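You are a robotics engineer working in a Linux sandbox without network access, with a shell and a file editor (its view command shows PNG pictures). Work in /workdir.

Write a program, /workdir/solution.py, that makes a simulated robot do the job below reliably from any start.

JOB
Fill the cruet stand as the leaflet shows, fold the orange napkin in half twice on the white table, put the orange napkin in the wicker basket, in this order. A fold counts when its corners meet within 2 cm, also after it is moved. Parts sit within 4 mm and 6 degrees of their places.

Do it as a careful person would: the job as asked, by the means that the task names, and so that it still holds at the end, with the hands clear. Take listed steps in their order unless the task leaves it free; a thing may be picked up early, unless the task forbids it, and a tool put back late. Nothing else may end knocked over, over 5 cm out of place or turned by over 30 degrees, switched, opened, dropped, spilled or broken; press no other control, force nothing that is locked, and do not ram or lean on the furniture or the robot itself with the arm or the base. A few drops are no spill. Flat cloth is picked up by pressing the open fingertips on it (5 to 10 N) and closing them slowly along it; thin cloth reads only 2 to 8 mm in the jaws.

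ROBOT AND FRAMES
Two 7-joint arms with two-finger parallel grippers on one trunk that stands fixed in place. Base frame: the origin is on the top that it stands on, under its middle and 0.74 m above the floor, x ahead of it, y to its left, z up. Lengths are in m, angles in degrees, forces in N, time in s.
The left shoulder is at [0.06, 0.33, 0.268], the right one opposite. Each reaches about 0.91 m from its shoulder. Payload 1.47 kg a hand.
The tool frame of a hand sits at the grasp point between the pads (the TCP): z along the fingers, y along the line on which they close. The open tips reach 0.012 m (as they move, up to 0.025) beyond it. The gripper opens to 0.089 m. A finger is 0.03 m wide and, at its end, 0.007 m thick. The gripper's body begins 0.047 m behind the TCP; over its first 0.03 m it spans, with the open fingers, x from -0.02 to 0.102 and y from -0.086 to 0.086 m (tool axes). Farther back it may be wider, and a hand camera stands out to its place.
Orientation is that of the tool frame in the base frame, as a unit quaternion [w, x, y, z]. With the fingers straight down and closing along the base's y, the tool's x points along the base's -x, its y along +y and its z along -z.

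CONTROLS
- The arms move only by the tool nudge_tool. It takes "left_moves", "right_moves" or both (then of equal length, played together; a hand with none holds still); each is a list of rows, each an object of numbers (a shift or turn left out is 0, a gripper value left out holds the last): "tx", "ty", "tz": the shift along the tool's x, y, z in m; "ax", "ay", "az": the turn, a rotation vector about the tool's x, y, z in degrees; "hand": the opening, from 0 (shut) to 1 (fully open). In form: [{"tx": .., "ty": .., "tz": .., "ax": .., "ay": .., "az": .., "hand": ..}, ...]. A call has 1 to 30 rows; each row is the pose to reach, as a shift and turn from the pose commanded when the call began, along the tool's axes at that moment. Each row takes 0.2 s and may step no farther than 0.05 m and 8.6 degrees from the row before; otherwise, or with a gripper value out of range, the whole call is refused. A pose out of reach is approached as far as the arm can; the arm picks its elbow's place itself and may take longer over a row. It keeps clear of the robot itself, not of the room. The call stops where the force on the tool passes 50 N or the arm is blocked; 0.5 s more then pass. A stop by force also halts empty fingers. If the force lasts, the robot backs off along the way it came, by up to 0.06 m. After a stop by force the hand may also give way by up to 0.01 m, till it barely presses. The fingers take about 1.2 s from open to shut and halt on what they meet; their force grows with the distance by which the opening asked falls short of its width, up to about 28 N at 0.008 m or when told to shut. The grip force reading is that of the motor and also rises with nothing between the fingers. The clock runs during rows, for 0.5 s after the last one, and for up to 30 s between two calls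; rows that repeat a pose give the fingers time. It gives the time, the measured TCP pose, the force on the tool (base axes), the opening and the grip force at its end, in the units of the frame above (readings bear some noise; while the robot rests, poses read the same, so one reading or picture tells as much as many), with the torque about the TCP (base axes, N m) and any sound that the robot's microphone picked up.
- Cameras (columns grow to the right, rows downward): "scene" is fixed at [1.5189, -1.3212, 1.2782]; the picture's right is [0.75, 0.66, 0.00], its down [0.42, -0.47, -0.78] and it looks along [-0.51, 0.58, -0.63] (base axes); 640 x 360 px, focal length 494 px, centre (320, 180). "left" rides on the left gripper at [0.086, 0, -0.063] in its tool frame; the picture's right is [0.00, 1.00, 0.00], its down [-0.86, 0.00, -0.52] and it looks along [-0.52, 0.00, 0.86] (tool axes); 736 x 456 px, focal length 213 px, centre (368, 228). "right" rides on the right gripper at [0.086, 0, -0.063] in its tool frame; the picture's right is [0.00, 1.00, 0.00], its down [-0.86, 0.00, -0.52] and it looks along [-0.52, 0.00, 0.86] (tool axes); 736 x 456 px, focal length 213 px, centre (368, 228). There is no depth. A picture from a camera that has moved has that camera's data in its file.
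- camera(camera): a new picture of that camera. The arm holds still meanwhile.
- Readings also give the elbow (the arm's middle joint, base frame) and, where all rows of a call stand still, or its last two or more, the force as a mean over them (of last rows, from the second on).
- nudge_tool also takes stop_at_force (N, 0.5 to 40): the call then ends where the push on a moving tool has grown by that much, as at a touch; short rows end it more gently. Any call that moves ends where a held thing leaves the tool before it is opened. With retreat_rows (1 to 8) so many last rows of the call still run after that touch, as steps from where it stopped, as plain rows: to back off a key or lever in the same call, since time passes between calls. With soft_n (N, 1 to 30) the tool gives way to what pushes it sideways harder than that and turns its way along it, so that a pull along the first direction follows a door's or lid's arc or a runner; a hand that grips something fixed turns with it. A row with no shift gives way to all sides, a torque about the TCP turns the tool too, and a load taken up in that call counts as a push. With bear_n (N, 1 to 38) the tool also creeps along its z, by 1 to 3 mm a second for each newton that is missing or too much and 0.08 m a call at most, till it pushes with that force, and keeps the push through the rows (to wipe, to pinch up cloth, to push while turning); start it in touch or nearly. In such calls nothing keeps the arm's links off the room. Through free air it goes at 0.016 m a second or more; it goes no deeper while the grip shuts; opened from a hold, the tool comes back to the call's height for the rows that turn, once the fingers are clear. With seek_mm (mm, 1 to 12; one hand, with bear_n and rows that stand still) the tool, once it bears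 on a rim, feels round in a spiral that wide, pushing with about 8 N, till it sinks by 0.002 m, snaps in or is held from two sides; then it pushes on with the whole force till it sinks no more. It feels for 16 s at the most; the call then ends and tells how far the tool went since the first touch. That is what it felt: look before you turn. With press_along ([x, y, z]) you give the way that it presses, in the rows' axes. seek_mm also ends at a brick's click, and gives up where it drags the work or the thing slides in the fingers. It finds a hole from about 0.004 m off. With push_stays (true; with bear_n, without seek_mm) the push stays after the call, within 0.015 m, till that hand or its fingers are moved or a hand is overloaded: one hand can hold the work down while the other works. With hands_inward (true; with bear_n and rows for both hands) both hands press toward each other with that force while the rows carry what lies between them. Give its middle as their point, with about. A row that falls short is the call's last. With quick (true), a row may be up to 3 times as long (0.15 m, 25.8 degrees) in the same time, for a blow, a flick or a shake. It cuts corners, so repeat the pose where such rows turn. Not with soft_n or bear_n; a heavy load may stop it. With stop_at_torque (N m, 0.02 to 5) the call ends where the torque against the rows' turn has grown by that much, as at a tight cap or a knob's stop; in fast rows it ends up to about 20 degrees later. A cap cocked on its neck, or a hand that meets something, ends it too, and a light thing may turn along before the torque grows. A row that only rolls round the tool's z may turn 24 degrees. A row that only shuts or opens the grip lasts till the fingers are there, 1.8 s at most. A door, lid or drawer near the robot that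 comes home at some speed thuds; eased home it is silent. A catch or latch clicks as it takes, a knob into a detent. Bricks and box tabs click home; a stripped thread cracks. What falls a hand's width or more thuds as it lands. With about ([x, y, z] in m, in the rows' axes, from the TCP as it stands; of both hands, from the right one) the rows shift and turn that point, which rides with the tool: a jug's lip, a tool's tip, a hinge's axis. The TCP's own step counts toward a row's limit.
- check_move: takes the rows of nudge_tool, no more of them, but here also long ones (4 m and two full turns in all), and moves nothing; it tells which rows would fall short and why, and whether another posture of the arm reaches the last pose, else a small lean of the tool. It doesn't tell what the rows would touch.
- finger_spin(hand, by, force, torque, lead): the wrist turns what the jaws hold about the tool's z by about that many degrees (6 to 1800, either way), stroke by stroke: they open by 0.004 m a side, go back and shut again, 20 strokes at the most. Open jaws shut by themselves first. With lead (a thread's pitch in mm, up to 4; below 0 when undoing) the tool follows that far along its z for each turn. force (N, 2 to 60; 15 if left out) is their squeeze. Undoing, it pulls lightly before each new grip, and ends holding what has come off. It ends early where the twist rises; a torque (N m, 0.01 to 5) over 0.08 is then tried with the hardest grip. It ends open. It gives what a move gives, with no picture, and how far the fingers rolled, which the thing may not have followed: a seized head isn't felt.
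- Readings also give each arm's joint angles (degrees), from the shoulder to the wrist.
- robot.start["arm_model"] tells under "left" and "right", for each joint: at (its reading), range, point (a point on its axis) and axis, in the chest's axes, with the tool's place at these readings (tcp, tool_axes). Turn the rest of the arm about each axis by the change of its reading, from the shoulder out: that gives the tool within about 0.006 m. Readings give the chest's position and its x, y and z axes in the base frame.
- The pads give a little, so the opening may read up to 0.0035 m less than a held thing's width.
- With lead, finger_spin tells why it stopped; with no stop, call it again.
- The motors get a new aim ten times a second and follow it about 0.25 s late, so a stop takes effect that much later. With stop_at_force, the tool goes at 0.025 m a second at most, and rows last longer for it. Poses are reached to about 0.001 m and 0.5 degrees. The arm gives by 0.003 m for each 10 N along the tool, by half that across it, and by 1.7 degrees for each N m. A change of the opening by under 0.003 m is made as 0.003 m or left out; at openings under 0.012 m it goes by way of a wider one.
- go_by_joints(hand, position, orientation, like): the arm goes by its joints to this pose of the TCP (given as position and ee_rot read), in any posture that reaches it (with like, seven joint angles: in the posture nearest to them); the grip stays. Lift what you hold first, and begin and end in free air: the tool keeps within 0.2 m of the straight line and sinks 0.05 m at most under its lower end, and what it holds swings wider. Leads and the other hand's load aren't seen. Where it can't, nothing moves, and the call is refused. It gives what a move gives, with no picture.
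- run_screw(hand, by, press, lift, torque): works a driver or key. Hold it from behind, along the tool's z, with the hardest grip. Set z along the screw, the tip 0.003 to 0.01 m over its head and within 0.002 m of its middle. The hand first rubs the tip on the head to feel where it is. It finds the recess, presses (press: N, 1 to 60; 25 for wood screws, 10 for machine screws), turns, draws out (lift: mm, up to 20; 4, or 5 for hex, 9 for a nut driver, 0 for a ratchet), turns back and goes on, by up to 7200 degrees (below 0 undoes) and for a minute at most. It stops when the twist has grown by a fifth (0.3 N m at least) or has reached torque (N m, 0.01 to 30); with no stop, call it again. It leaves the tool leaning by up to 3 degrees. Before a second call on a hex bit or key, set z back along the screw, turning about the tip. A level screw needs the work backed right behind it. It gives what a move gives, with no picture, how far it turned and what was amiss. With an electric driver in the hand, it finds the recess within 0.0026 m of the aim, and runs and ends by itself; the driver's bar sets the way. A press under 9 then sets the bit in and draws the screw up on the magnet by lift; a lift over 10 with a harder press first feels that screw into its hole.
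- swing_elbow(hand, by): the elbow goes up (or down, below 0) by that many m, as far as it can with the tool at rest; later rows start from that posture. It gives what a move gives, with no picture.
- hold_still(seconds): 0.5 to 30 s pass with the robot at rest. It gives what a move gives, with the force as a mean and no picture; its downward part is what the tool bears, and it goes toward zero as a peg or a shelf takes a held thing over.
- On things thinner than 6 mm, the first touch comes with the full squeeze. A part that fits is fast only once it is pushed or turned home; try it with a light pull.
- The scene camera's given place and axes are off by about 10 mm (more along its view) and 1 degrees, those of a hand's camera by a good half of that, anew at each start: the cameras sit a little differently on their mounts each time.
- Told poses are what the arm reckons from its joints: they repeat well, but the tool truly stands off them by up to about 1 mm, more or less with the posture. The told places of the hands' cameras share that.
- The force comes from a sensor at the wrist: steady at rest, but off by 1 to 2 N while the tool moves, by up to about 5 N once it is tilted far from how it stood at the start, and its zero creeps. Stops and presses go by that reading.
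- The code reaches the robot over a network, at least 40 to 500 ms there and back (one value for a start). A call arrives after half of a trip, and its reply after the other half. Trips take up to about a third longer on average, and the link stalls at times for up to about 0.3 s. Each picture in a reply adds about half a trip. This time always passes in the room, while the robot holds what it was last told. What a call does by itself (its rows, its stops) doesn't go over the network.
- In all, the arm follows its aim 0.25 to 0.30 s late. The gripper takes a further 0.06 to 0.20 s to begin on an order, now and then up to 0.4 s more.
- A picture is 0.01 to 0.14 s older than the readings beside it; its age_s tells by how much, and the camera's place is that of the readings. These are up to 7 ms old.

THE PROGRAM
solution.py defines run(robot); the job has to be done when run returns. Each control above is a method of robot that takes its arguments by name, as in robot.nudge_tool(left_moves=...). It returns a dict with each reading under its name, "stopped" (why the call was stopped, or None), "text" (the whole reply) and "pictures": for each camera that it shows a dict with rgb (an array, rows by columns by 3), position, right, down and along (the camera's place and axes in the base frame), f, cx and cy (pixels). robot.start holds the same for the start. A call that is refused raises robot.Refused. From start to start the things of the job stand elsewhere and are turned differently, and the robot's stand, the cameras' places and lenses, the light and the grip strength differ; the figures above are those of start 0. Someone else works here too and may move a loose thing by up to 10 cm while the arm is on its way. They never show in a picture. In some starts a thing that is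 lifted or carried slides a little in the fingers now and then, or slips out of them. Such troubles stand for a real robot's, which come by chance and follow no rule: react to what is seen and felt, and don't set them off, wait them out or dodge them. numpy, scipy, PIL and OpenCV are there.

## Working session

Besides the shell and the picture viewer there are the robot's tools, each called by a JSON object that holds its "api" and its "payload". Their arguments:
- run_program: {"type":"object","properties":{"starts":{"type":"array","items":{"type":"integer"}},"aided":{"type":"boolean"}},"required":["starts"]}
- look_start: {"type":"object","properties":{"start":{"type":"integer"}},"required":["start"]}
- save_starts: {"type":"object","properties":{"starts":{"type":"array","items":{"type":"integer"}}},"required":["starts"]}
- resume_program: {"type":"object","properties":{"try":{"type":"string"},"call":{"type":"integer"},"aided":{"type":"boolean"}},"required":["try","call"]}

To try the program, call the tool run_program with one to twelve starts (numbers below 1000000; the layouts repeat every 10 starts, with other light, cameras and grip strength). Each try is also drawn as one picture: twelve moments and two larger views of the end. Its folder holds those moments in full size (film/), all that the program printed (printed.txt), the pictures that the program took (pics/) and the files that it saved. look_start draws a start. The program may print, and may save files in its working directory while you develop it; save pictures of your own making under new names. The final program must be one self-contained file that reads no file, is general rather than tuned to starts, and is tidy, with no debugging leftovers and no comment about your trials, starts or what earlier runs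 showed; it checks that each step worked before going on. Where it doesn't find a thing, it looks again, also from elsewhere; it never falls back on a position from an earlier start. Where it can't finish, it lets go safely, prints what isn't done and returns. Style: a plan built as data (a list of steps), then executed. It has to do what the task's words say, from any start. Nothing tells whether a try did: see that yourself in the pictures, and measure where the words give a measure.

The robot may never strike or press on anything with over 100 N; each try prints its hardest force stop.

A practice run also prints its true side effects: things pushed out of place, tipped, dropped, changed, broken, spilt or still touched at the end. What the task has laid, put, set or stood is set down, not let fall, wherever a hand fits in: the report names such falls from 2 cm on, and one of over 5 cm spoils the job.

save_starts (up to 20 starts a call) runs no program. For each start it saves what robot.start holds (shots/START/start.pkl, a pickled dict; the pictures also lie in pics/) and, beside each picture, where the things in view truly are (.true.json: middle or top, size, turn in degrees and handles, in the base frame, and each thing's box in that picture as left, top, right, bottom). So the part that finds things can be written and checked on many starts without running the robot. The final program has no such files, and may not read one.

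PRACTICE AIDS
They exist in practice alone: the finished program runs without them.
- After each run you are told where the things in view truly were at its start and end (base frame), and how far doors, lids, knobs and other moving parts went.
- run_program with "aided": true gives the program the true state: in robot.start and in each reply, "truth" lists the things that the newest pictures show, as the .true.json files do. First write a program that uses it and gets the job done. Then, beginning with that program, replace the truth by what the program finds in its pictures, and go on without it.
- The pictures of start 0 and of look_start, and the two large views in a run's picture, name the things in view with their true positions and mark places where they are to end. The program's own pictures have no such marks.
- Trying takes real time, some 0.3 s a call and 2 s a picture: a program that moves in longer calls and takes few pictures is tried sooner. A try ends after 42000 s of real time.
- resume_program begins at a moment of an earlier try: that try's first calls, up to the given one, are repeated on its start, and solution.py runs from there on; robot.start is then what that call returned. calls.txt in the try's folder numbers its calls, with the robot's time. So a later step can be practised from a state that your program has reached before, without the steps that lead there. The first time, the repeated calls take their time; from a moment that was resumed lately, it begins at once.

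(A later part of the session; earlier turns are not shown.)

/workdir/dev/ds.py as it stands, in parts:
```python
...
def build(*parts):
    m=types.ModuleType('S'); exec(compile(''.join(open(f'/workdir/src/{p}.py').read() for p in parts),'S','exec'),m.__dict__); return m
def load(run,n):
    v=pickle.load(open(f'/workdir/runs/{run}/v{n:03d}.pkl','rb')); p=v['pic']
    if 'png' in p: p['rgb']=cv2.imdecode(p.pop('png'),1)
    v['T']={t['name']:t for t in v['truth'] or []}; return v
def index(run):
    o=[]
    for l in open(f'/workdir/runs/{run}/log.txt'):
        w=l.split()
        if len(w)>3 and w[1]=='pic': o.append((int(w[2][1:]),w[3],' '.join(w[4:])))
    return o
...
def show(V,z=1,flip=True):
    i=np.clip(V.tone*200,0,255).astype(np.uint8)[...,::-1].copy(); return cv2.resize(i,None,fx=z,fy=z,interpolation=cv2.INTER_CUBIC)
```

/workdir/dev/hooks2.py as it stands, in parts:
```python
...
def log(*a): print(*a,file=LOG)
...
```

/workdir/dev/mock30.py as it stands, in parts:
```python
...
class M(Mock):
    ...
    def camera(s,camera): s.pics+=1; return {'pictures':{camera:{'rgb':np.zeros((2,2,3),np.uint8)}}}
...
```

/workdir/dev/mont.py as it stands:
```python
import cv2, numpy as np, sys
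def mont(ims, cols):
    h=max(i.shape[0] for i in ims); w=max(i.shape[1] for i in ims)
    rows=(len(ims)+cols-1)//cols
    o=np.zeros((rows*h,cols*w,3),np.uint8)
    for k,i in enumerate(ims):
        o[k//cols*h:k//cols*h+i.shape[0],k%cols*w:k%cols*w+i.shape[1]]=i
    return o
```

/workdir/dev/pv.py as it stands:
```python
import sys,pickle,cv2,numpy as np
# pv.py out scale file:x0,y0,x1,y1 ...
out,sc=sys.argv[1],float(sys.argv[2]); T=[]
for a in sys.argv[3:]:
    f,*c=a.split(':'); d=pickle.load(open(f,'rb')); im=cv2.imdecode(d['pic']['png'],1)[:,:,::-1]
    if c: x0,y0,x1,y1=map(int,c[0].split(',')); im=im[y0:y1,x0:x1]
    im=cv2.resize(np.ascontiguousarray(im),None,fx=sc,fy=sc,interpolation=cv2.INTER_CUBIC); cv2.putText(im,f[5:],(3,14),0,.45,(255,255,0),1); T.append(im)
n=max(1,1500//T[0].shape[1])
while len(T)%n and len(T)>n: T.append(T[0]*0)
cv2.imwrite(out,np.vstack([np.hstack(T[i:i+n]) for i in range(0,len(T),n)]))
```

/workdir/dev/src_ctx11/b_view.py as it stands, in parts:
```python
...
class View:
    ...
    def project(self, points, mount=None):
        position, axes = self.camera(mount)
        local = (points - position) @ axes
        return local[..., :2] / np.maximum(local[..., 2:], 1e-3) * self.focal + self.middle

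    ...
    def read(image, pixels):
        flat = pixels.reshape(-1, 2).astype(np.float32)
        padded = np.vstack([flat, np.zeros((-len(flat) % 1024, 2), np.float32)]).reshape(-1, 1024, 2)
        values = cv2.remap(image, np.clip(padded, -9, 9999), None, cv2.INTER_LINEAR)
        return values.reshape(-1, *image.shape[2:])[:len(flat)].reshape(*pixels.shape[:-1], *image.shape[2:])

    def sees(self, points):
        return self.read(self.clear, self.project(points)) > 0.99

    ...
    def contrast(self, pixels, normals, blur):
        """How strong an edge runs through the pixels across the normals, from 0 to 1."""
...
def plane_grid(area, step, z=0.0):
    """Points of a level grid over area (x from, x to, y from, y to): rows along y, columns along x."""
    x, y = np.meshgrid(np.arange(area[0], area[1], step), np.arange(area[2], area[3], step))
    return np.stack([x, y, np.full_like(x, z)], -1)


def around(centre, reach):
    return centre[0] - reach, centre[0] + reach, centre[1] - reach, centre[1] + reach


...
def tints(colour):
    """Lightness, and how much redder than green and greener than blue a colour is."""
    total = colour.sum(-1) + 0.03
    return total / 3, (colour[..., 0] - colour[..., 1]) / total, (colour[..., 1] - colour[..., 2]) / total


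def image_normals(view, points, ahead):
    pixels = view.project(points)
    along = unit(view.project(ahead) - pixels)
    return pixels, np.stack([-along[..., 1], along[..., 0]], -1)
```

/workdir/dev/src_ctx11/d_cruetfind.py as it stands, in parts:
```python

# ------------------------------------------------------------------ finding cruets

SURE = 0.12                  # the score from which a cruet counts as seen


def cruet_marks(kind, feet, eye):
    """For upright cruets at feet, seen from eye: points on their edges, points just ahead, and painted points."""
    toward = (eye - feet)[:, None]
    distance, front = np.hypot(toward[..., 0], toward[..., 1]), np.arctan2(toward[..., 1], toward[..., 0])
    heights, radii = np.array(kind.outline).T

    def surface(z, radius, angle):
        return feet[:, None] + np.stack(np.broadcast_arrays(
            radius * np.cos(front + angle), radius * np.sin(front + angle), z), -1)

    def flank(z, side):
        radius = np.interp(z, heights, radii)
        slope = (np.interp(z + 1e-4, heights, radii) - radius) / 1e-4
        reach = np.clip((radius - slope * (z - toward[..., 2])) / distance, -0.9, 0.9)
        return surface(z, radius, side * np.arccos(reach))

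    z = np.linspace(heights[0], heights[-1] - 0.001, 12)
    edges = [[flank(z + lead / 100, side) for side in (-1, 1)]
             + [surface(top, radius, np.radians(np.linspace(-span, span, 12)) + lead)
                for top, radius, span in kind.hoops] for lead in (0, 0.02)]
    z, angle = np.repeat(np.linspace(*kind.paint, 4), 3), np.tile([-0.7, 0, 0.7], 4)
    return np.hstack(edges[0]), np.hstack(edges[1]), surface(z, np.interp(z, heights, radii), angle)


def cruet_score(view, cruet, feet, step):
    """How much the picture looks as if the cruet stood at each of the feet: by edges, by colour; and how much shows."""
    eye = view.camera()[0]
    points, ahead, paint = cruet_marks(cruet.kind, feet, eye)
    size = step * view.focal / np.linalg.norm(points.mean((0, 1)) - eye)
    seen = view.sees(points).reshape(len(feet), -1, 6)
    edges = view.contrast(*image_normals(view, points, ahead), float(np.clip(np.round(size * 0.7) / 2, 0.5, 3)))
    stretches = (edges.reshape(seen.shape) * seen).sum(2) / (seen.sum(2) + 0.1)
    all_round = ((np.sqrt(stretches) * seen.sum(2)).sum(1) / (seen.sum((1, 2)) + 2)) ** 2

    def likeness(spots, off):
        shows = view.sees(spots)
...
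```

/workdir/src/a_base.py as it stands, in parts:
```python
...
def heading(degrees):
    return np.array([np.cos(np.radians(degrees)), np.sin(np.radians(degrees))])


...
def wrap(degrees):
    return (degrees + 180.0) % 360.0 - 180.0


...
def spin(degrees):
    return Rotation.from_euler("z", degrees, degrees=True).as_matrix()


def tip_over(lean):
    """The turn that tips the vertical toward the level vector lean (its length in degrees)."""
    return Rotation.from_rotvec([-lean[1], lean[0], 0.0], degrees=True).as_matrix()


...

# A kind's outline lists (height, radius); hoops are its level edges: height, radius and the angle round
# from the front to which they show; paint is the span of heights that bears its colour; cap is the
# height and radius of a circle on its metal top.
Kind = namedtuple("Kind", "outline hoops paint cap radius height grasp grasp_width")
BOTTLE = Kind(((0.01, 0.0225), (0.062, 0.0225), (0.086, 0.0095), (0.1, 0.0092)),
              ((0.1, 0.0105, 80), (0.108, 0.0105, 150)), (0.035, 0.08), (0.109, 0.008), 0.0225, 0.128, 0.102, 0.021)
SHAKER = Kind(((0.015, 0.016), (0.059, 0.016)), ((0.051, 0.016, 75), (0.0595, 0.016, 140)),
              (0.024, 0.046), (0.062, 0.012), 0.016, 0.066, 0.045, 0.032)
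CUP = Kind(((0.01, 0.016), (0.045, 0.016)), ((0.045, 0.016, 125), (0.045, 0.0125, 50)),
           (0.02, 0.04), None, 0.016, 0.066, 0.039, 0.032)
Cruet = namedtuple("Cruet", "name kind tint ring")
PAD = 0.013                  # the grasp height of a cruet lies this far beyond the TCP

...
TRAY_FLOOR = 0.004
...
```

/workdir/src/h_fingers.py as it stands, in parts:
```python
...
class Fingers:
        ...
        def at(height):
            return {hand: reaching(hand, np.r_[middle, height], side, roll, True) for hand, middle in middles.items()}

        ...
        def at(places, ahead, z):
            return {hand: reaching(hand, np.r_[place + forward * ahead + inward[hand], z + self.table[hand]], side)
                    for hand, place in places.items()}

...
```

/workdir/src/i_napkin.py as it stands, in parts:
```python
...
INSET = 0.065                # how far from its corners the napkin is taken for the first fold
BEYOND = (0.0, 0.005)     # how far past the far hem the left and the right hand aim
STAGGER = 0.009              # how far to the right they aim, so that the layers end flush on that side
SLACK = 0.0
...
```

```bash
cd /workdir && sed -i 's/^BEYOND = (0.0, 0.005)   /BEYOND = (-0.001, 0.006)/; s/^STAGGER = 0.009 /STAGGER = 0.008 /' src/i_napkin.py; for r in runs/029_start* runs/030_start*; do grep -H "left the tool" $r/log.txt | grep put_in_stand | cut -c1-330; done; cat dev/t8.py
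```

```text
runs/029_start5/log.txt:32 75.8 put_in_stand:oil/_pick   R5 [0.6504, -0.2929, 0.158] F[-0.2, 0.1, -1.8] M[-0.02, -0.03, 0.0] o0.0048 g26.3 J[-16.4, 28.6, 24.6, 92.9, -13.2, 60.9, 8.2] stopped in row 5 (right hand): the held thing left the tool; the commanded pose is now the measured one 
runs/029_start7/log.txt:50 94.9 put_in_stand:green/_carry   R12 [0.7417, -0.3248, 0.1611] F[-0.1, 0.1, -0.3] M[-0.01, -0.02, 0.0] o0.0 g19.8 J[-6.5, 50.0, 13.6, 55.0, -10.7, 76.4, 5.2] stopped in row 1 (right hand): the held thing left the tool; the commanded pose is now the measured one 
runs/029_start9/log.txt:34 74.8 put_in_stand:oil/_pick   R5 [0.6685, -0.44, 0.1576] F[0.1, 0.0, -1.8] M[0.0, 0.0, -0.01] o0.0048 g24.7 J[-22.2, 33.5, 16.0, 83.6, -10.0, 64.5, 5.5] stopped in row 5 (right hand): the held thing left the tool; the commanded pose is now the measured one 
runs/030_start1/log.txt:75 166.5 put_in_stand:green/put_in_stand:green/_bring_to_stand/_carry   R14 [0.6547, -0.1628, 0.1644] F[-0.2, 0.1, 0.0] M[-0.01, 0.0, 0.0] o0.0 g22.1 J[-3.2, 28.2, 23.9, 94.3, -17.4, 53.2, 27.9] stopped in row 7 (right hand): the held thing left the tool; the commanded pose is now the measured one 
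runs/030_start3/log.txt:141 231.9 put_in_stand:toothpick/put_in_stand:toothpick/_bring_to_stand/_carry   R18 [0.6936, -0.2426, 0.1021] F[0.1, -0.2, -0.3] M[0.03, 0.02, 0.0] o0.0 g22.6 J[9.8, 40.5, -2.5, 80.1, 1.4, 59.6, -0.3] stopped in row 1 (right hand): the held thing left the tool; the commanded pose is now the measured one 
runs/030_start5/log.txt:32 79.9 put_in_stand:oil/put_in_stand:oil/_pick   R5 [0.651, -0.2927, 0.1651] F[-0.2, 0.2, 0.1] M[-0.05, -0.03, -0.01] o0.0 g12.8 J[-15.9, 28.4, 24.2, 91.8, -13.0, 62.4, 8.1] stopped in row 5 (right hand): the held thing left the tool; the commanded pose is now the measured one 
runs/030_start5/log.txt:112 196.4 put_in_stand:pepper/put_in_stand:pepper/_bring_to_stand/_carry   R13 [0.6631, -0.2288, 0.1067] F[-0.2, -0.1, 0.3] M[0.0, -0.04, 0.0] o0.0 g18.5 J[5.6, 32.8, 5.0, 92.7, -4.4, 52.5, 12.5] stopped in row 8 (right hand): the held thing left the tool; the commanded pose is now the measured one 
from ds import *
import sys
S=build('a_base','b_view','c_find')
for run in sorted(glob.glob('/workdir/runs/%s_start*'%sys.argv[1])):
  run=run.split('/')[-1]; last={}; o=[]; z=[]
  for n,c,t in index(run):
    v=pickle.load(open(f'/workdir/runs/{run}/v{n:03d}.pkl','rb')); T={t['name']:t for t in v['truth'] or []}
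    name=t.split(':')[1].split('/')[0] if ':' in t else '#'
    for k,x in T.items():
        if 'centre' not in x: continue
        p=np.array(x['centre'])
        if k in last and np.linalg.norm(p-last[k][0])>0.004 and name not in k and last[k][1] not in k and not ('napkin' in k and ':' not in t): o.append(f"{k[:12]} {((p-last[k][0])*1000).round()} @{t[:30]}")
        last[k]=p,name
        if name in k and t.endswith('_carry'): z.append(f"{name[:4]}:{1000*(v['st']['right_position'][2]-p[2]):.0f}/{x['tilt']}")
  print(run,*z,'\n    ',o)
```

```bash
cd /workdir && cat > dev/t21.py <<'E'
from ds import *
import sys
for run,name,c0 in (('029_start5','oil',32),('029_start7','green',50),('029_start9','oil',34),('030_start1','green',75),('030_start3','toothpick',141),('030_start5','oil',32),('030_start5','pepper',112)):
    L=[l.split() for l in open(f'/workdir/runs/{run}/log.txt')]
    ns=[int(w[2][1:]) for w in L if len(w)>3 and w[1]=='pic' and int(w[0])>c0][:4]
    print(run,name,ns)
    for n in ns[:1]:
        v=load(run,n); print('   ',[t for k,t in v['T'].items() if name in k])
E
cd dev && python t21.py; grep -c . ../runs/030_start1/calls.txt; sed -n 70,80p ../runs/030_start1/log.txt | cut -c1-250
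```

```text
029_start5 oil [11, 12, 13, 14]
    [{'name': 'table oil bottle', 'centre': [0.653, -0.291, 0.068], 'size': [0.045, 0.045, 0.128], 'yaw': 85.0, 'tilt': 0, 'foot_top_z': [0.004, 0.132]}]
029_start7 green [15, 16, 17]
    [{'name': 'green sauce bottle', 'centre': [0.743, -0.333, 0.068], 'size': [0.045, 0.045, 0.128], 'yaw': 99.0, 'tilt': 0, 'foot_top_z': [0.004, 0.132]}]
029_start9 oil [11, 12, 13, 14]
    [{'name': 'table oil bottle', 'centre': [0.67, -0.44, 0.068], 'size': [0.045, 0.045, 0.128], 'yaw': 89.0, 'tilt': 0, 'foot_top_z': [0.004, 0.132]}]
030_start1 green [23, 24, 25, 26]
    [{'name': 'green sauce bottle', 'centre': [0.706, -0.117, 0.022], 'size': [0.045, 0.045, 0.128], 'yaw': -6.0, 'tilt': 90, 'foot_top_z': [-0.001, 0.046]}]
030_start3 toothpick [35, 36, 37, 38]
    [{'name': 'toothpick holder', 'centre': [0.671, -0.312, 0.016], 'size': [0.032, 0.032, 0.066], 'yaw': 169.0, 'tilt': 90, 'foot_top_z': [-0.006, 0.038]}]
030_start5 oil [11, 12, 13, 14]
    [{'name': 'table oil bottle', 'centre': [0.65, -0.293, 0.068], 'size': [0.045, 0.045, 0.128], 'yaw': 87.0, 'tilt': 0, 'foot_top_z': [0.004, 0.132]}]
030_start5 pepper [29, 30, 31, 32]
    [{'name': 'table pepper shaker', 'centre': [0.687, -0.318, 0.02], 'size': [0.032, 0.032, 0.066], 'yaw': -3.0, 'tilt': 90, 'foot_top_z': [0.002, 0.039]}]
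386
63 146.5 put_in_stand:oil/put_in_stand:oil/_leave/_release   R1 [0.461, -0.117, 0.1293] F[0.1, 0.1, -0.4] M[-0.03, 0.03, 0.0] o0.0343 g0.1 J[-7.0, 5.6, 35.2, 129.0, -4.1, 46.3, 32.6]  
64 148.1 put_in_stand:oil/put_in_stand:oil/_leave/_release/rise   R4 [0.4614, -0.1174, 0.1849] F[0.2, 0.2, -0.3] M[-0.04, 0.04, -0.01] o0.0343 g0.1 J[-7.3, -0.4, 35.1, 124.8, 0.6, 55.3, 29.1]  
65 pic v020 right put_in_stand:oil/put_in_stand:oil/_leave
66 149.8 put_in_stand:green/put_in_stand:green/_pick/rise   R2 [0.4609, -0.1177, 0.205] F[0.0, 0.3, -0.6] M[-0.05, 0.01, -0.01] o0.0343 g0.1 J[-7.3, -2.2, 34.7, 122.9, 1.7, 58.6, 28.2]  
67 153.1 put_in_stand:green/put_in_stand:green/_pick/glide   R8 [0.7738, -0.2653, 0.2085] F[-0.2, 0.5, -0.3] M[-0.09, -0.02, -0.01] o0.0476 g0.1 J[-4.4, 51.1, 21.2, 48.7, -17.4, 74.6, 6.4]  
68 154.3 put_in_stand:green/put_in_stand:green/_pick   R1 [0.7745, -0.2657, 0.1792] F[-0.1, -0.3, -0.5] M[0.05, -0.02, 0.03] o0.0473 g0.1 J[-5.5, 50.9, 21.0, 54.0, -17.4, 69.5, 6.9]  
69 pic v021 right put_in_stand:green/put_in_stand:green/_pick
70 158.9 put_in_stand:green/put_in_stand:green/_pick  {'stop_at_force': 5} R7 [0.7733, -0.2657, 0.1189] F[0.3, 0.7, -0.5] M[-0.1, 0.05, -0.02] o0.0476 g0.0 J[-7.4, 52.8, 22.2, 61.4, -20.0, 60.9, 8.7]  
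71 pic v022 right put_in_stand:green/put_in_stand:green/_pick
72 160.5 put_in_stand:green/put_in_stand:green/_pick   R1 [0.7724, -0.2659, 0.1184] F[0.0, 0.0, -0.2] M[-0.01, 0.01, 0.0] o0.0476 g0.1 J[-7.1, 53.0, 22.1, 60.9, -20.0, 61.7, 8.8]  
73 162.3 put_in_stand:green/put_in_stand:green/_pick   R1 [0.7725, -0.2657, 0.1186] F[0.1, 0.0, -0.4] M[-0.07, 0.01, 0.0] o0.0213 g28.3 J[-7.0, 52.8, 21.9, 61.2, -20.3, 61.4, 9.1]  
```

```bash
cd /workdir && for r in 030_start1 030_start3 030_start5; do grep " pic " runs/$r/log.txt | grep -n "survey" | awk '{print $3,$5}' | tr '\n' ';' | cut -c1-400; echo; done; python dev/pv.py /tmp/a.png 1.0 runs/030_start1/v023.pkl runs/030_start1/v024.pkl runs/030_start3/v035.pkl runs/030_start3/v037.pkl runs/030_start5/v029.pkl runs/030_start5/v030.pkl
```

```text
v011 survey;v012 survey;v024 put_in_stand:green/put_in_stand:green/_pick/survey;v025 put_in_stand:green/put_in_stand:green/_pick/survey;v027 put_in_stand:green/put_in_stand:green/_pick/survey;v028 put_in_stand:green/put_in_stand:green/_pick/survey;v030 put_in_stand:green/put_in_stand:green/_pick/survey;v031 put_in_stand:green/put_in_stand:green/_pick/survey;v033 put_in_stand:green/put_in_stand:gre

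v007 survey;v008 survey;v036 put_in_stand:toothpick/put_in_stand:toothpick/_pick/survey;v037 put_in_stand:toothpick/put_in_stand:toothpick/_pick/survey;v039 put_in_stand:toothpick/put_in_stand:toothpick/_pick/survey;v040 put_in_stand:toothpick/put_in_stand:toothpick/_pick/survey;v043 put_in_stand:toothpick/put_in_stand:toothpick/_pick/survey;v044 put_in_stand:toothpick/put_in_stand:toothpick/_pick

v007 survey;v008 survey;v032 put_in_stand:pepper/put_in_stand:pepper/_pick/survey;v033 put_in_stand:pepper/put_in_stand:pepper/_pick/survey;v034 put_in_stand:pepper/put_in_stand:pepper/_pick/survey;v035 put_in_stand:pepper/put_in_stand:pepper/_pick/survey;
```

View /tmp/a.png

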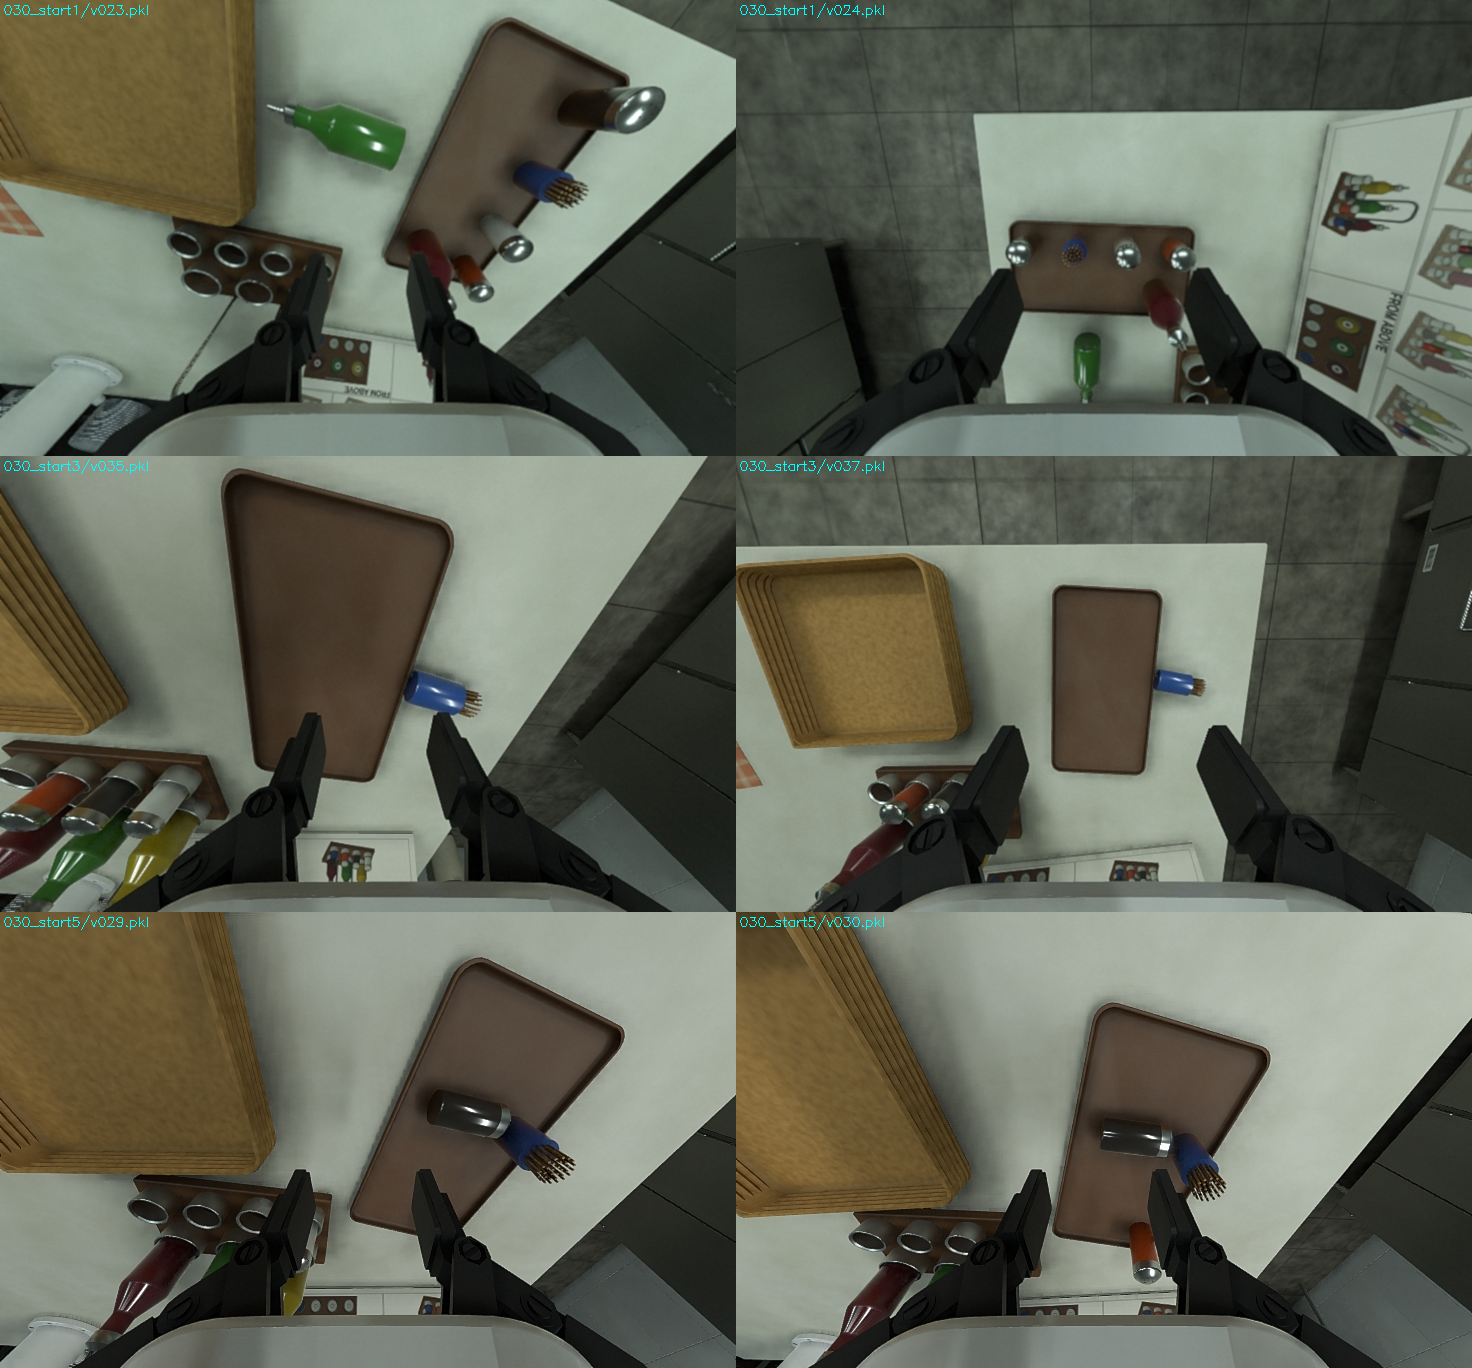

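```bash
cd /workdir/dev && python t8.py 030 | cut -c1-420; cat collide.py
```

```text
030_start0 
     []
030_start1 
     []
030_start12 
     []
030_start13 
     []
030_start2 
     []
030_start3 
     []
030_start4 
     []
030_start5 
     ['table pepper [-2. 25.  0.] @put_in_stand:toothpick/put_in_']
030_start6 
     []
030_start7 
     []
030_start8 
     []
030_start9 
     []
import numpy as np
from scipy.spatial.transform import Rotation as Rot
from scipy.spatial import cKDTree
def box(x,y,z,s=0.008):
    g=[np.linspace(a,b,max(2,int((b-a)/s)+1)) for a,b in (x,y,z)]
    P=np.stack(np.meshgrid(*g),-1).reshape(-1,3)
    return P[sum(np.isclose(P[:,i],v) for i,r in enumerate((x,y,z)) for v in r)>0]
def cyl(r,z0,z1,c=(0,0),s=0.008):
    a=np.linspace(0,2*np.pi,max(8,int(2*np.pi*r/s)),endpoint=False); z=np.linspace(z0,z1,max(2,int(abs(z1-z0)/s)+1))
    return np.array([(c[0]+r*np.cos(t),c[1]+r*np.sin(t),h) for t in a for h in z])
BODY=np.vstack([box((-.056,0),(-.03,.03),(-.122,-.087)),box((.075,.11),(-.024,.024),(-.09,-.047)),box((0,.08),(-.02,.02),(-.11,-.08)),cyl(.04,-.25,-.08)])
def hand(o):
    e=0.025-0.055*(1-np.sqrt(1-(max(0,o-0.018)/0.11)**2)); w=0.052+0.38*o; P=[BODY]
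    for g in (1,-1):
        P+=[box((-.015,.015),sorted((g*o/2,g*(o/2+.008))),(e-.03,e)),box((-.015,.015),sorted((g*o/2,g*(o/2+.018))),(e-.06,e-.03)),box((-.02,.02),sorted((g*.02,g*w)),(-.085,-.047))]
    return np.vstack(P)
def world(T,filled=True):
    ty=T['white table']['top'][1]; s=T['cruet stand']; B=T['wicker basket inside']; O={}
    R=Rot.from_euler('z',s['yaw']-90,degrees=True); c=np.r_[s['centre'][:2],0]; st=[box((-.068,.068),(-.11,.11),(0.011,0.012)),box((-.065,-.061),(-.036,.036),(0,.163))]
    for k in (-1,0,1): st+=[cyl(r,a,b,(-.0236,.072*k)) for r,a,b in ((.0225,.012,.074),(.016,.075,.086),(.0105,.086,.12),(.003,.12,.14))]
    for k in (-1.5,-.5,.5,1.5): st+=[cyl(.016,.012,.078,(.0424,.056*k))]
    O['stand']=R.apply(np.vstack(st))+c
    rim=np.vstack([box((-.12,.12),sorted((g*.114,g*.12)),(0,.038),.005) for g in (1,-1)]); rim=np.vstack([rim,rim[:,[1,0,2]]])
    O['basket']=Rot.from_euler('z',B['yaw'],degrees=True).apply(rim)+np.r_[B['top'][:2],0]
    O['green']=box((0,.85),(ty+.6,ty+.7),(.1,.125)); O['base']=cyl(.07,0,.33,(.06,.33))
    return {n:cKDTree(p) for n,p in O.items()}
def gaps(st,Wd):
    P={}; out={}
    for h in ('left','right'):
        w,x,y,z=st[h+'_ee_rot']; P[h]=Rot.from_quat([x,y,z,w]).apply(hand(st[h+'_opening']))+st[h+'_position']
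        for n,t in Wd.items(): out[h[0]+'-'+n]=t.query(P[h],distance_upper_bound=0.03)[0].min()
    out['hands']=cKDTree(P['left']).query(P['right'],distance_upper_bound=0.03)[0].min()
    return out
```

```bash
cd /workdir && python - <<'E'
p='src/a_base.py'; s=open(p).read()
old=s[s.index("# A kind's outline lists"):s.index('Cruet = namedtuple')]
new='''# A kind's outline lists (height, radius); hoops are its level edges: height, radius and the angle round
# from the front to which they show; paint is the span of heights that bears its colour; cap is the
# height and radius of a circle on its metal top. It is held at the height grasp, or at waist if it has fallen.
Kind = namedtuple("Kind", "outline hoops paint cap radius height grasp grasp_width waist")
BOTTLE = Kind(((0.01, 0.0225), (0.062, 0.0225), (0.086, 0.0095), (0.1, 0.0092)),
              ((0.1, 0.0105, 80), (0.108, 0.0105, 150)),
              (0.035, 0.08), (0.109, 0.008), 0.0225, 0.128, 0.102, 0.021, 0.043)
SHAKER = Kind(((0.015, 0.016), (0.059, 0.016)), ((0.051, 0.016, 75), (0.0595, 0.016, 140)),
              (0.024, 0.046), (0.062, 0.012), 0.016, 0.066, 0.045, 0.032, 0.036)
CUP = Kind(((0.01, 0.016), (0.045, 0.016)), ((0.045, 0.016, 125), (0.045, 0.0125, 50)),
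           (0.02, 0.04), None, 0.016, 0.066, 0.039, 0.032, 0.031)
'''
s=s.replace(old,new); open(p,'w').write(s)
open('src/d_cruetfind.py','w').write('''

# ------------------------------------------------------------------ finding cruets

SURE = 0.12                  # the score from which a cruet counts as seen
UPRIGHT = np.eye(3)


def lying(way):
    """The axes of a cruet that lies with its top toward the bearing way."""
    return tip_over(90 * heading(way)) @ spin(way)


def cruet_marks(kind, feet, axes, eye):
    """For cruets at feet, seen from eye: points on their edges, points just ahead, and painted points."""
    toward = ((eye - feet) @ axes)[:, None]
    distance, front = np.hypot(toward[..., 0], toward[..., 1]), np.arctan2(toward[..., 1], toward[..., 0])
    heights, radii = np.array(kind.outline).T
    hoops = kind.hoops
    if axes is not UPRIGHT:
        hoops = [(top, radius, 60) for top, radius, _ in ((0.0, kind.radius, 0), hoops[0])]

    def surface(z, radius, angle):
        return feet[:, None] + np.stack(np.broadcast_arrays(
            radius * np.cos(front + angle), radius * np.sin(front + angle), z), -1) @ axes.T

    def flank(z, side):
        radius = np.interp(z, heights, radii)
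        slope = (np.interp(z + 1e-4, heights, radii) - radius) / 1e-4
        reach = np.clip((radius - slope * (z - toward[..., 2])) / distance, -0.9, 0.9)
        return surface(z, radius, side * np.arccos(reach))

    z = np.linspace(heights[0], heights[-1] - 0.001, 12)
    edges = [[flank(z + lead / 100, side) for side in (-1, 1)]
             + [surface(top, radius, np.radians(np.linspace(-span, span, 12)) + lead)
                for top, radius, span in hoops] for lead in (0, 0.02)]
    z, angle = np.repeat(np.linspace(*kind.paint, 4), 3), np.tile([-0.7, 0, 0.7], 4)
    return np.hstack(edges[0]), np.hstack(edges[1]), surface(z, np.interp(z, heights, radii), angle)


def likeness(view, spots, tint=None):
    """How much each row of spots has that tint or, with none given, is grey; from 0 to 1."""
    light, *hue = tints(view.at(view.tone, spots))
    if tint is None:
        off = (np.hypot(*hue) / 0.06) ** 2
    else:
        off = ((np.log(light / tint[0] + 0.01) / 0.7) ** 2
               + (np.hypot(hue[0] - tint[1], hue[1] - tint[2]) / (0.05 + 0.25 * np.hypot(*tint[1:]))) ** 2)
    shows = view.sees(spots)
    return (np.exp(-off / 2) * shows).sum(1) / (shows.sum(1) + 2)


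def cruet_score(views, cruet, feet, axes, step):
    """How much the pictures look as if the cruet were at each of the feet, by its edges and its colour."""
    total, weight = 0.0, 0.1
    for view in views:
        eye = view.camera()[0]
        points, ahead, paint = cruet_marks(cruet.kind, feet, axes, eye)
        size = step * view.focal / np.linalg.norm(points.mean((0, 1)) - eye)
        seen = view.sees(points).reshape(len(feet), -1, 6)
        edges = view.contrast(*image_normals(view, points, ahead), float(np.clip(np.round(size * 0.7) / 2, 0.5, 3)))
        stretches = (edges.reshape(seen.shape) * seen).sum(2) / (seen.sum(2) + 0.1)
        all_round = ((np.sqrt(stretches) * seen.sum(2)).sum(1) / (seen.sum((1, 2)) + 2)) ** 2
        if cruet.kind.cap:
            height, radius = cruet.kind.cap
            cap = np.array([(*radius * heading(a), height) for a in range(0, 360, 30)]) @ axes.T
            all_round *= 0.6 + 0.6 * likeness(view, feet[:, None] + cap)
        shown = seen.mean((1, 2))
        total, weight = total + all_round * (0.25 + likeness(view, paint, cruet.tint)) * shown, weight + shown
    return total / weight


def find_cruet(views, cruet, centre, reach, floor):
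    """The foot of the cruet standing at height floor within reach of centre, and how sure that is."""
    step = min(0.004, reach / 3)
    while True:
        feet = plane_grid(around(centre, reach + 1e-6), step, floor).reshape(-1, 3)
        score = cruet_score(views, cruet, feet, UPRIGHT, step)
        centre = feet[score.argmax()]
        if step < 0.0004:
            return centre, score.max()
        step, reach = step / 2.5, step * 1.6


def find_fallen(views, cruet, centre, reach):
    """The waist of the cruet lying within reach of centre, the bearing of its top, and how sure that is."""
    kind, step = cruet.kind, 0.004
    height = kind.radius + TRAY_FLOOR / 2
    waists = plane_grid(around(centre, reach), step, height).reshape(-1, 3)
    patches = waists[:, None] + [(*0.008 * heading(a), 0) for a in range(0, 360, 60)]
    waists = waists[np.argsort(sum(likeness(view, patches, cruet.tint) for view in views))[-1000:]]
    ways = np.arange(0, 360, 10)
    while True:
        score = np.array([cruet_score(views, cruet, waists - kind.waist * lying(way)[:, 2], lying(way), step)
                          for way in ways])
        row, column = np.unravel_index(score.argmax(), score.shape)
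        if step < 0.001:
            return waists[column], wrap(ways[row]), score.max()
        waists = plane_grid(around(waists[column], 1.6 * step + 1e-6), step / 2.5, height).reshape(-1, 3)
        ways, step = ways[row] + np.linspace(-1, 1, 9) * 3000 * step, step / 2.5


def bare_spot(view, near):
    """A place near that one with bare white table all round it."""
    step = 0.004
    grid = plane_grid(around(near, 0.2), step)
    bare = (view.at((view.light > 0.6) & (np.abs(view.warmth) < 0.06), grid) > 0.5) & view.sees(grid)
    room = ndimage.distance_transform_edt(np.pad(bare, 1))[1:-1, 1:-1] * step
    merit = np.minimum(room, 0.08) - 0.15 * np.linalg.norm(grid[..., :2] - near, axis=-1)
    return grid[np.unravel_index(merit.argmax(), merit.shape)][:2]
''')
E
cat > dev/t22.py <<'E'
from ds import *
import time
S=build('a_base','b_view','c_find','d_cruetfind')
np.set_printoptions(precision=3,suppress=True)
for run,name,ns in (('030_start1','green',(24,25)),('030_start3','toothpick',(36,37)),('030_start5','pepper',(32,33)),('030_start0',None,None),('030_start8',None,None)):
    ns=ns or [n for n,c,t in index(run) if t=='survey'][:2]
    vs=[load(run,n) for n in ns]; V=[view(S,v,v['mount']) for v in vs]; T={**vs[0]['T'],**vs[1]['T']}
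    st=np.array(T['cruet stand']['centre'][:2]); print(run,'spot',S.bare_spot(V[0],st+[.09,-.39])-[0,T['white table']['top'][1]])
    for c in S.LEAFLET:
        t=[x for k,x in T.items() if c.name in k]
        if not t or t[0]['centre'][0]<.535: continue
        t=t[0]; t0=time.time(); f,u=S.find_cruet(V,c,st+[.19,-.22],.22,.004); t1=time.time(); w,way,l=S.find_fallen(V,c,st+[.19,-.22],.22)
        mid=w+S.lying(way)[:,2]*(c.kind.height/2-c.kind.waist)
        print('  ',c.name[:6],t['tilt'],t['yaw'],'up %.2f'%u,(1000*(f-t['centre'])[:2]).round(),'ly %.2f'%l,(1000*(mid-t['centre'])[:2]).round(),round(way),'%.1f %.1f s'%(t1-t0,time.time()-t1))
E
cd dev && python t22.py
```

```text
030_start1 spot [ 0.575 -0.518]
   green  90 -6.0 up 0.13 [  3. -32.] ly 0.14 [  3. -62.] -92 0.7 1.6 s
   vinega 0 88.0 up 0.30 [2. 1.] ly 0.12 [ 19. -23.] -60 0.6 1.7 s
   salt s 0 88.0 up 0.40 [ 0. -1.] ly 0.17 [ 57. 128.] -5 0.6 1.7 s
   pepper 0 88.0 up 0.28 [ 1. -4.] ly 0.14 [-216.   -5.] 179 0.6 1.6 s
   paprik 0 88.0 up 0.38 [ 1. -0.] ly 0.11 [-1. 95.] 58 0.5 1.6 s
   toothp 0 88.0 up 0.19 [-1. -2.] ly 0.11 [-0.  2.] 70 0.5 1.4 s
030_start3 spot [ 0.532 -0.521]
   toothp 90 169.0 up 0.16 [ 5. 24.] ly 0.24 [ 4. 21.] 80 0.5 1.5 s
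030_start5 spot [ 0.575 -0.51 ]
   pepper 90 -3.0 up 0.11 [  1. -25.] ly 0.15 [-160.  -48.] 173 0.6 1.6 s
   toothp 0 80.0 up 0.22 [-1. -0.] ly 0.12 [-6. -1.] -119 0.5 1.5 s
030_start0 spot [ 0.575 -0.51 ]
   oil bo 0 81.0 up 0.37 [-1. -2.] ly 0.13 [-3. -1.] 57 0.6 1.6 s
   green  0 81.0 up 0.27 [-1. -2.] ly 0.11 [ 7. 10.] 96 0.5 1.6 s
   vinega 0 81.0 up 0.28 [-1. -1.] ly 0.14 [ 4. -3.] 59 0.5 1.6 s
   salt s 0 81.0 up 0.49 [-2. -2.] ly 0.16 [150. -30.] 89 0.5 1.7 s
   pepper 0 81.0 up 0.31 [-1. -3.] ly 0.13 [-165.  117.] 71 0.6 1.7 s
   paprik 0 81.0 up 0.39 [-1. -2.] ly 0.13 [12.  0.] -176 0.6 1.6 s
   toothp 0 81.0 up 0.22 [-2. -1.] ly 0.13 [-4.  3.] 81 0.5 1.5 s
030_start8 spot [ 0.562 -0.511]
   oil bo 0 96.0 up 0.37 [-1.  1.] ly 0.12 [-0.  0.] 67 0.5 1.6 s
   green  0 96.0 up 0.18 [1. 1.] ly 0.12 [11.  5.] 109 0.6 1.6 s
   vinega 0 96.0 up 0.28 [-1. -0.] ly 0.14 [-23.   7.] 163 0.5 1.6 s
   salt s 0 96.0 up 0.41 [-1. -1.] ly 0.18 [ 1. -6.] 105 0.6 1.6 s
   pepper 0 96.0 up 0.30 [-1. -1.] ly 0.14 [-216.  -41.] -172 0.6 1.6 s
   paprik 0 96.0 up 0.38 [-1. -2.] ly 0.11 [ -9. 107.] 52 0.6 1.6 s
   toothp 0 96.0 up 0.25 [-1.  1.] ly 0.13 [0. 6.] 77 0.5 1.4 s
```

```bash
cd /workdir && cat > dev/t23.py <<'E'
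from ds import *
S=build('a_base','b_view','c_find','d_cruetfind'); T_=[]
for run,name,ns,way in (('030_start1','green',(23,24,25),84),('030_start3','toothpick',(35,36,37),-101),('030_start5','pepper',(29,32,33),-93)):
  for n in ns:
    v=load(run,n); V=view(S,v,v['mount']); c=[c for c in S.LEAFLET if name in c.name][0]; t=[x for k,x in v['T'].items() if name in k]
    if t: t0=t[0]
    A=S.lying(way); foot=np.array(t0['centre'])-A[:,2]*c.kind.height/2
    p,a,paint=S.cruet_marks(c.kind,foot[None],A,V.camera()[0]); im=show(V,4); 
    for q in V.project(p[0]): cv2.circle(im,tuple(((q+.5)*4).astype(int)),2,(0,0,255),-1)
    for q in V.project(paint[0]): cv2.circle(im,tuple(((q+.5)*4).astype(int)),2,(255,255,0),-1)
    m=((V.project(np.array(t0['centre']))+.5)*4).astype(int); im=np.pad(im,((200,200),(250,250),(0,0)))[m[1]+50:m[1]+350,m[0]:m[0]+500].copy()
    cv2.putText(im,'%.2f col %.2f %s'%(S.cruet_score([V],c,foot[None],A,.002)[0],S.likeness(V,paint,c.tint)[0],np.round([x.mean() for x in S.tints(V.at(V.tone,paint))],2)),(5,20),0,.6,(0,255,255),1); T_.append(im)
cv2.imwrite('/tmp/a.png',np.vstack([np.hstack(T_[i:i+3]) for i in (0,3,6)]))
E
cd dev && python t23.py
```

```text
(no output)
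```

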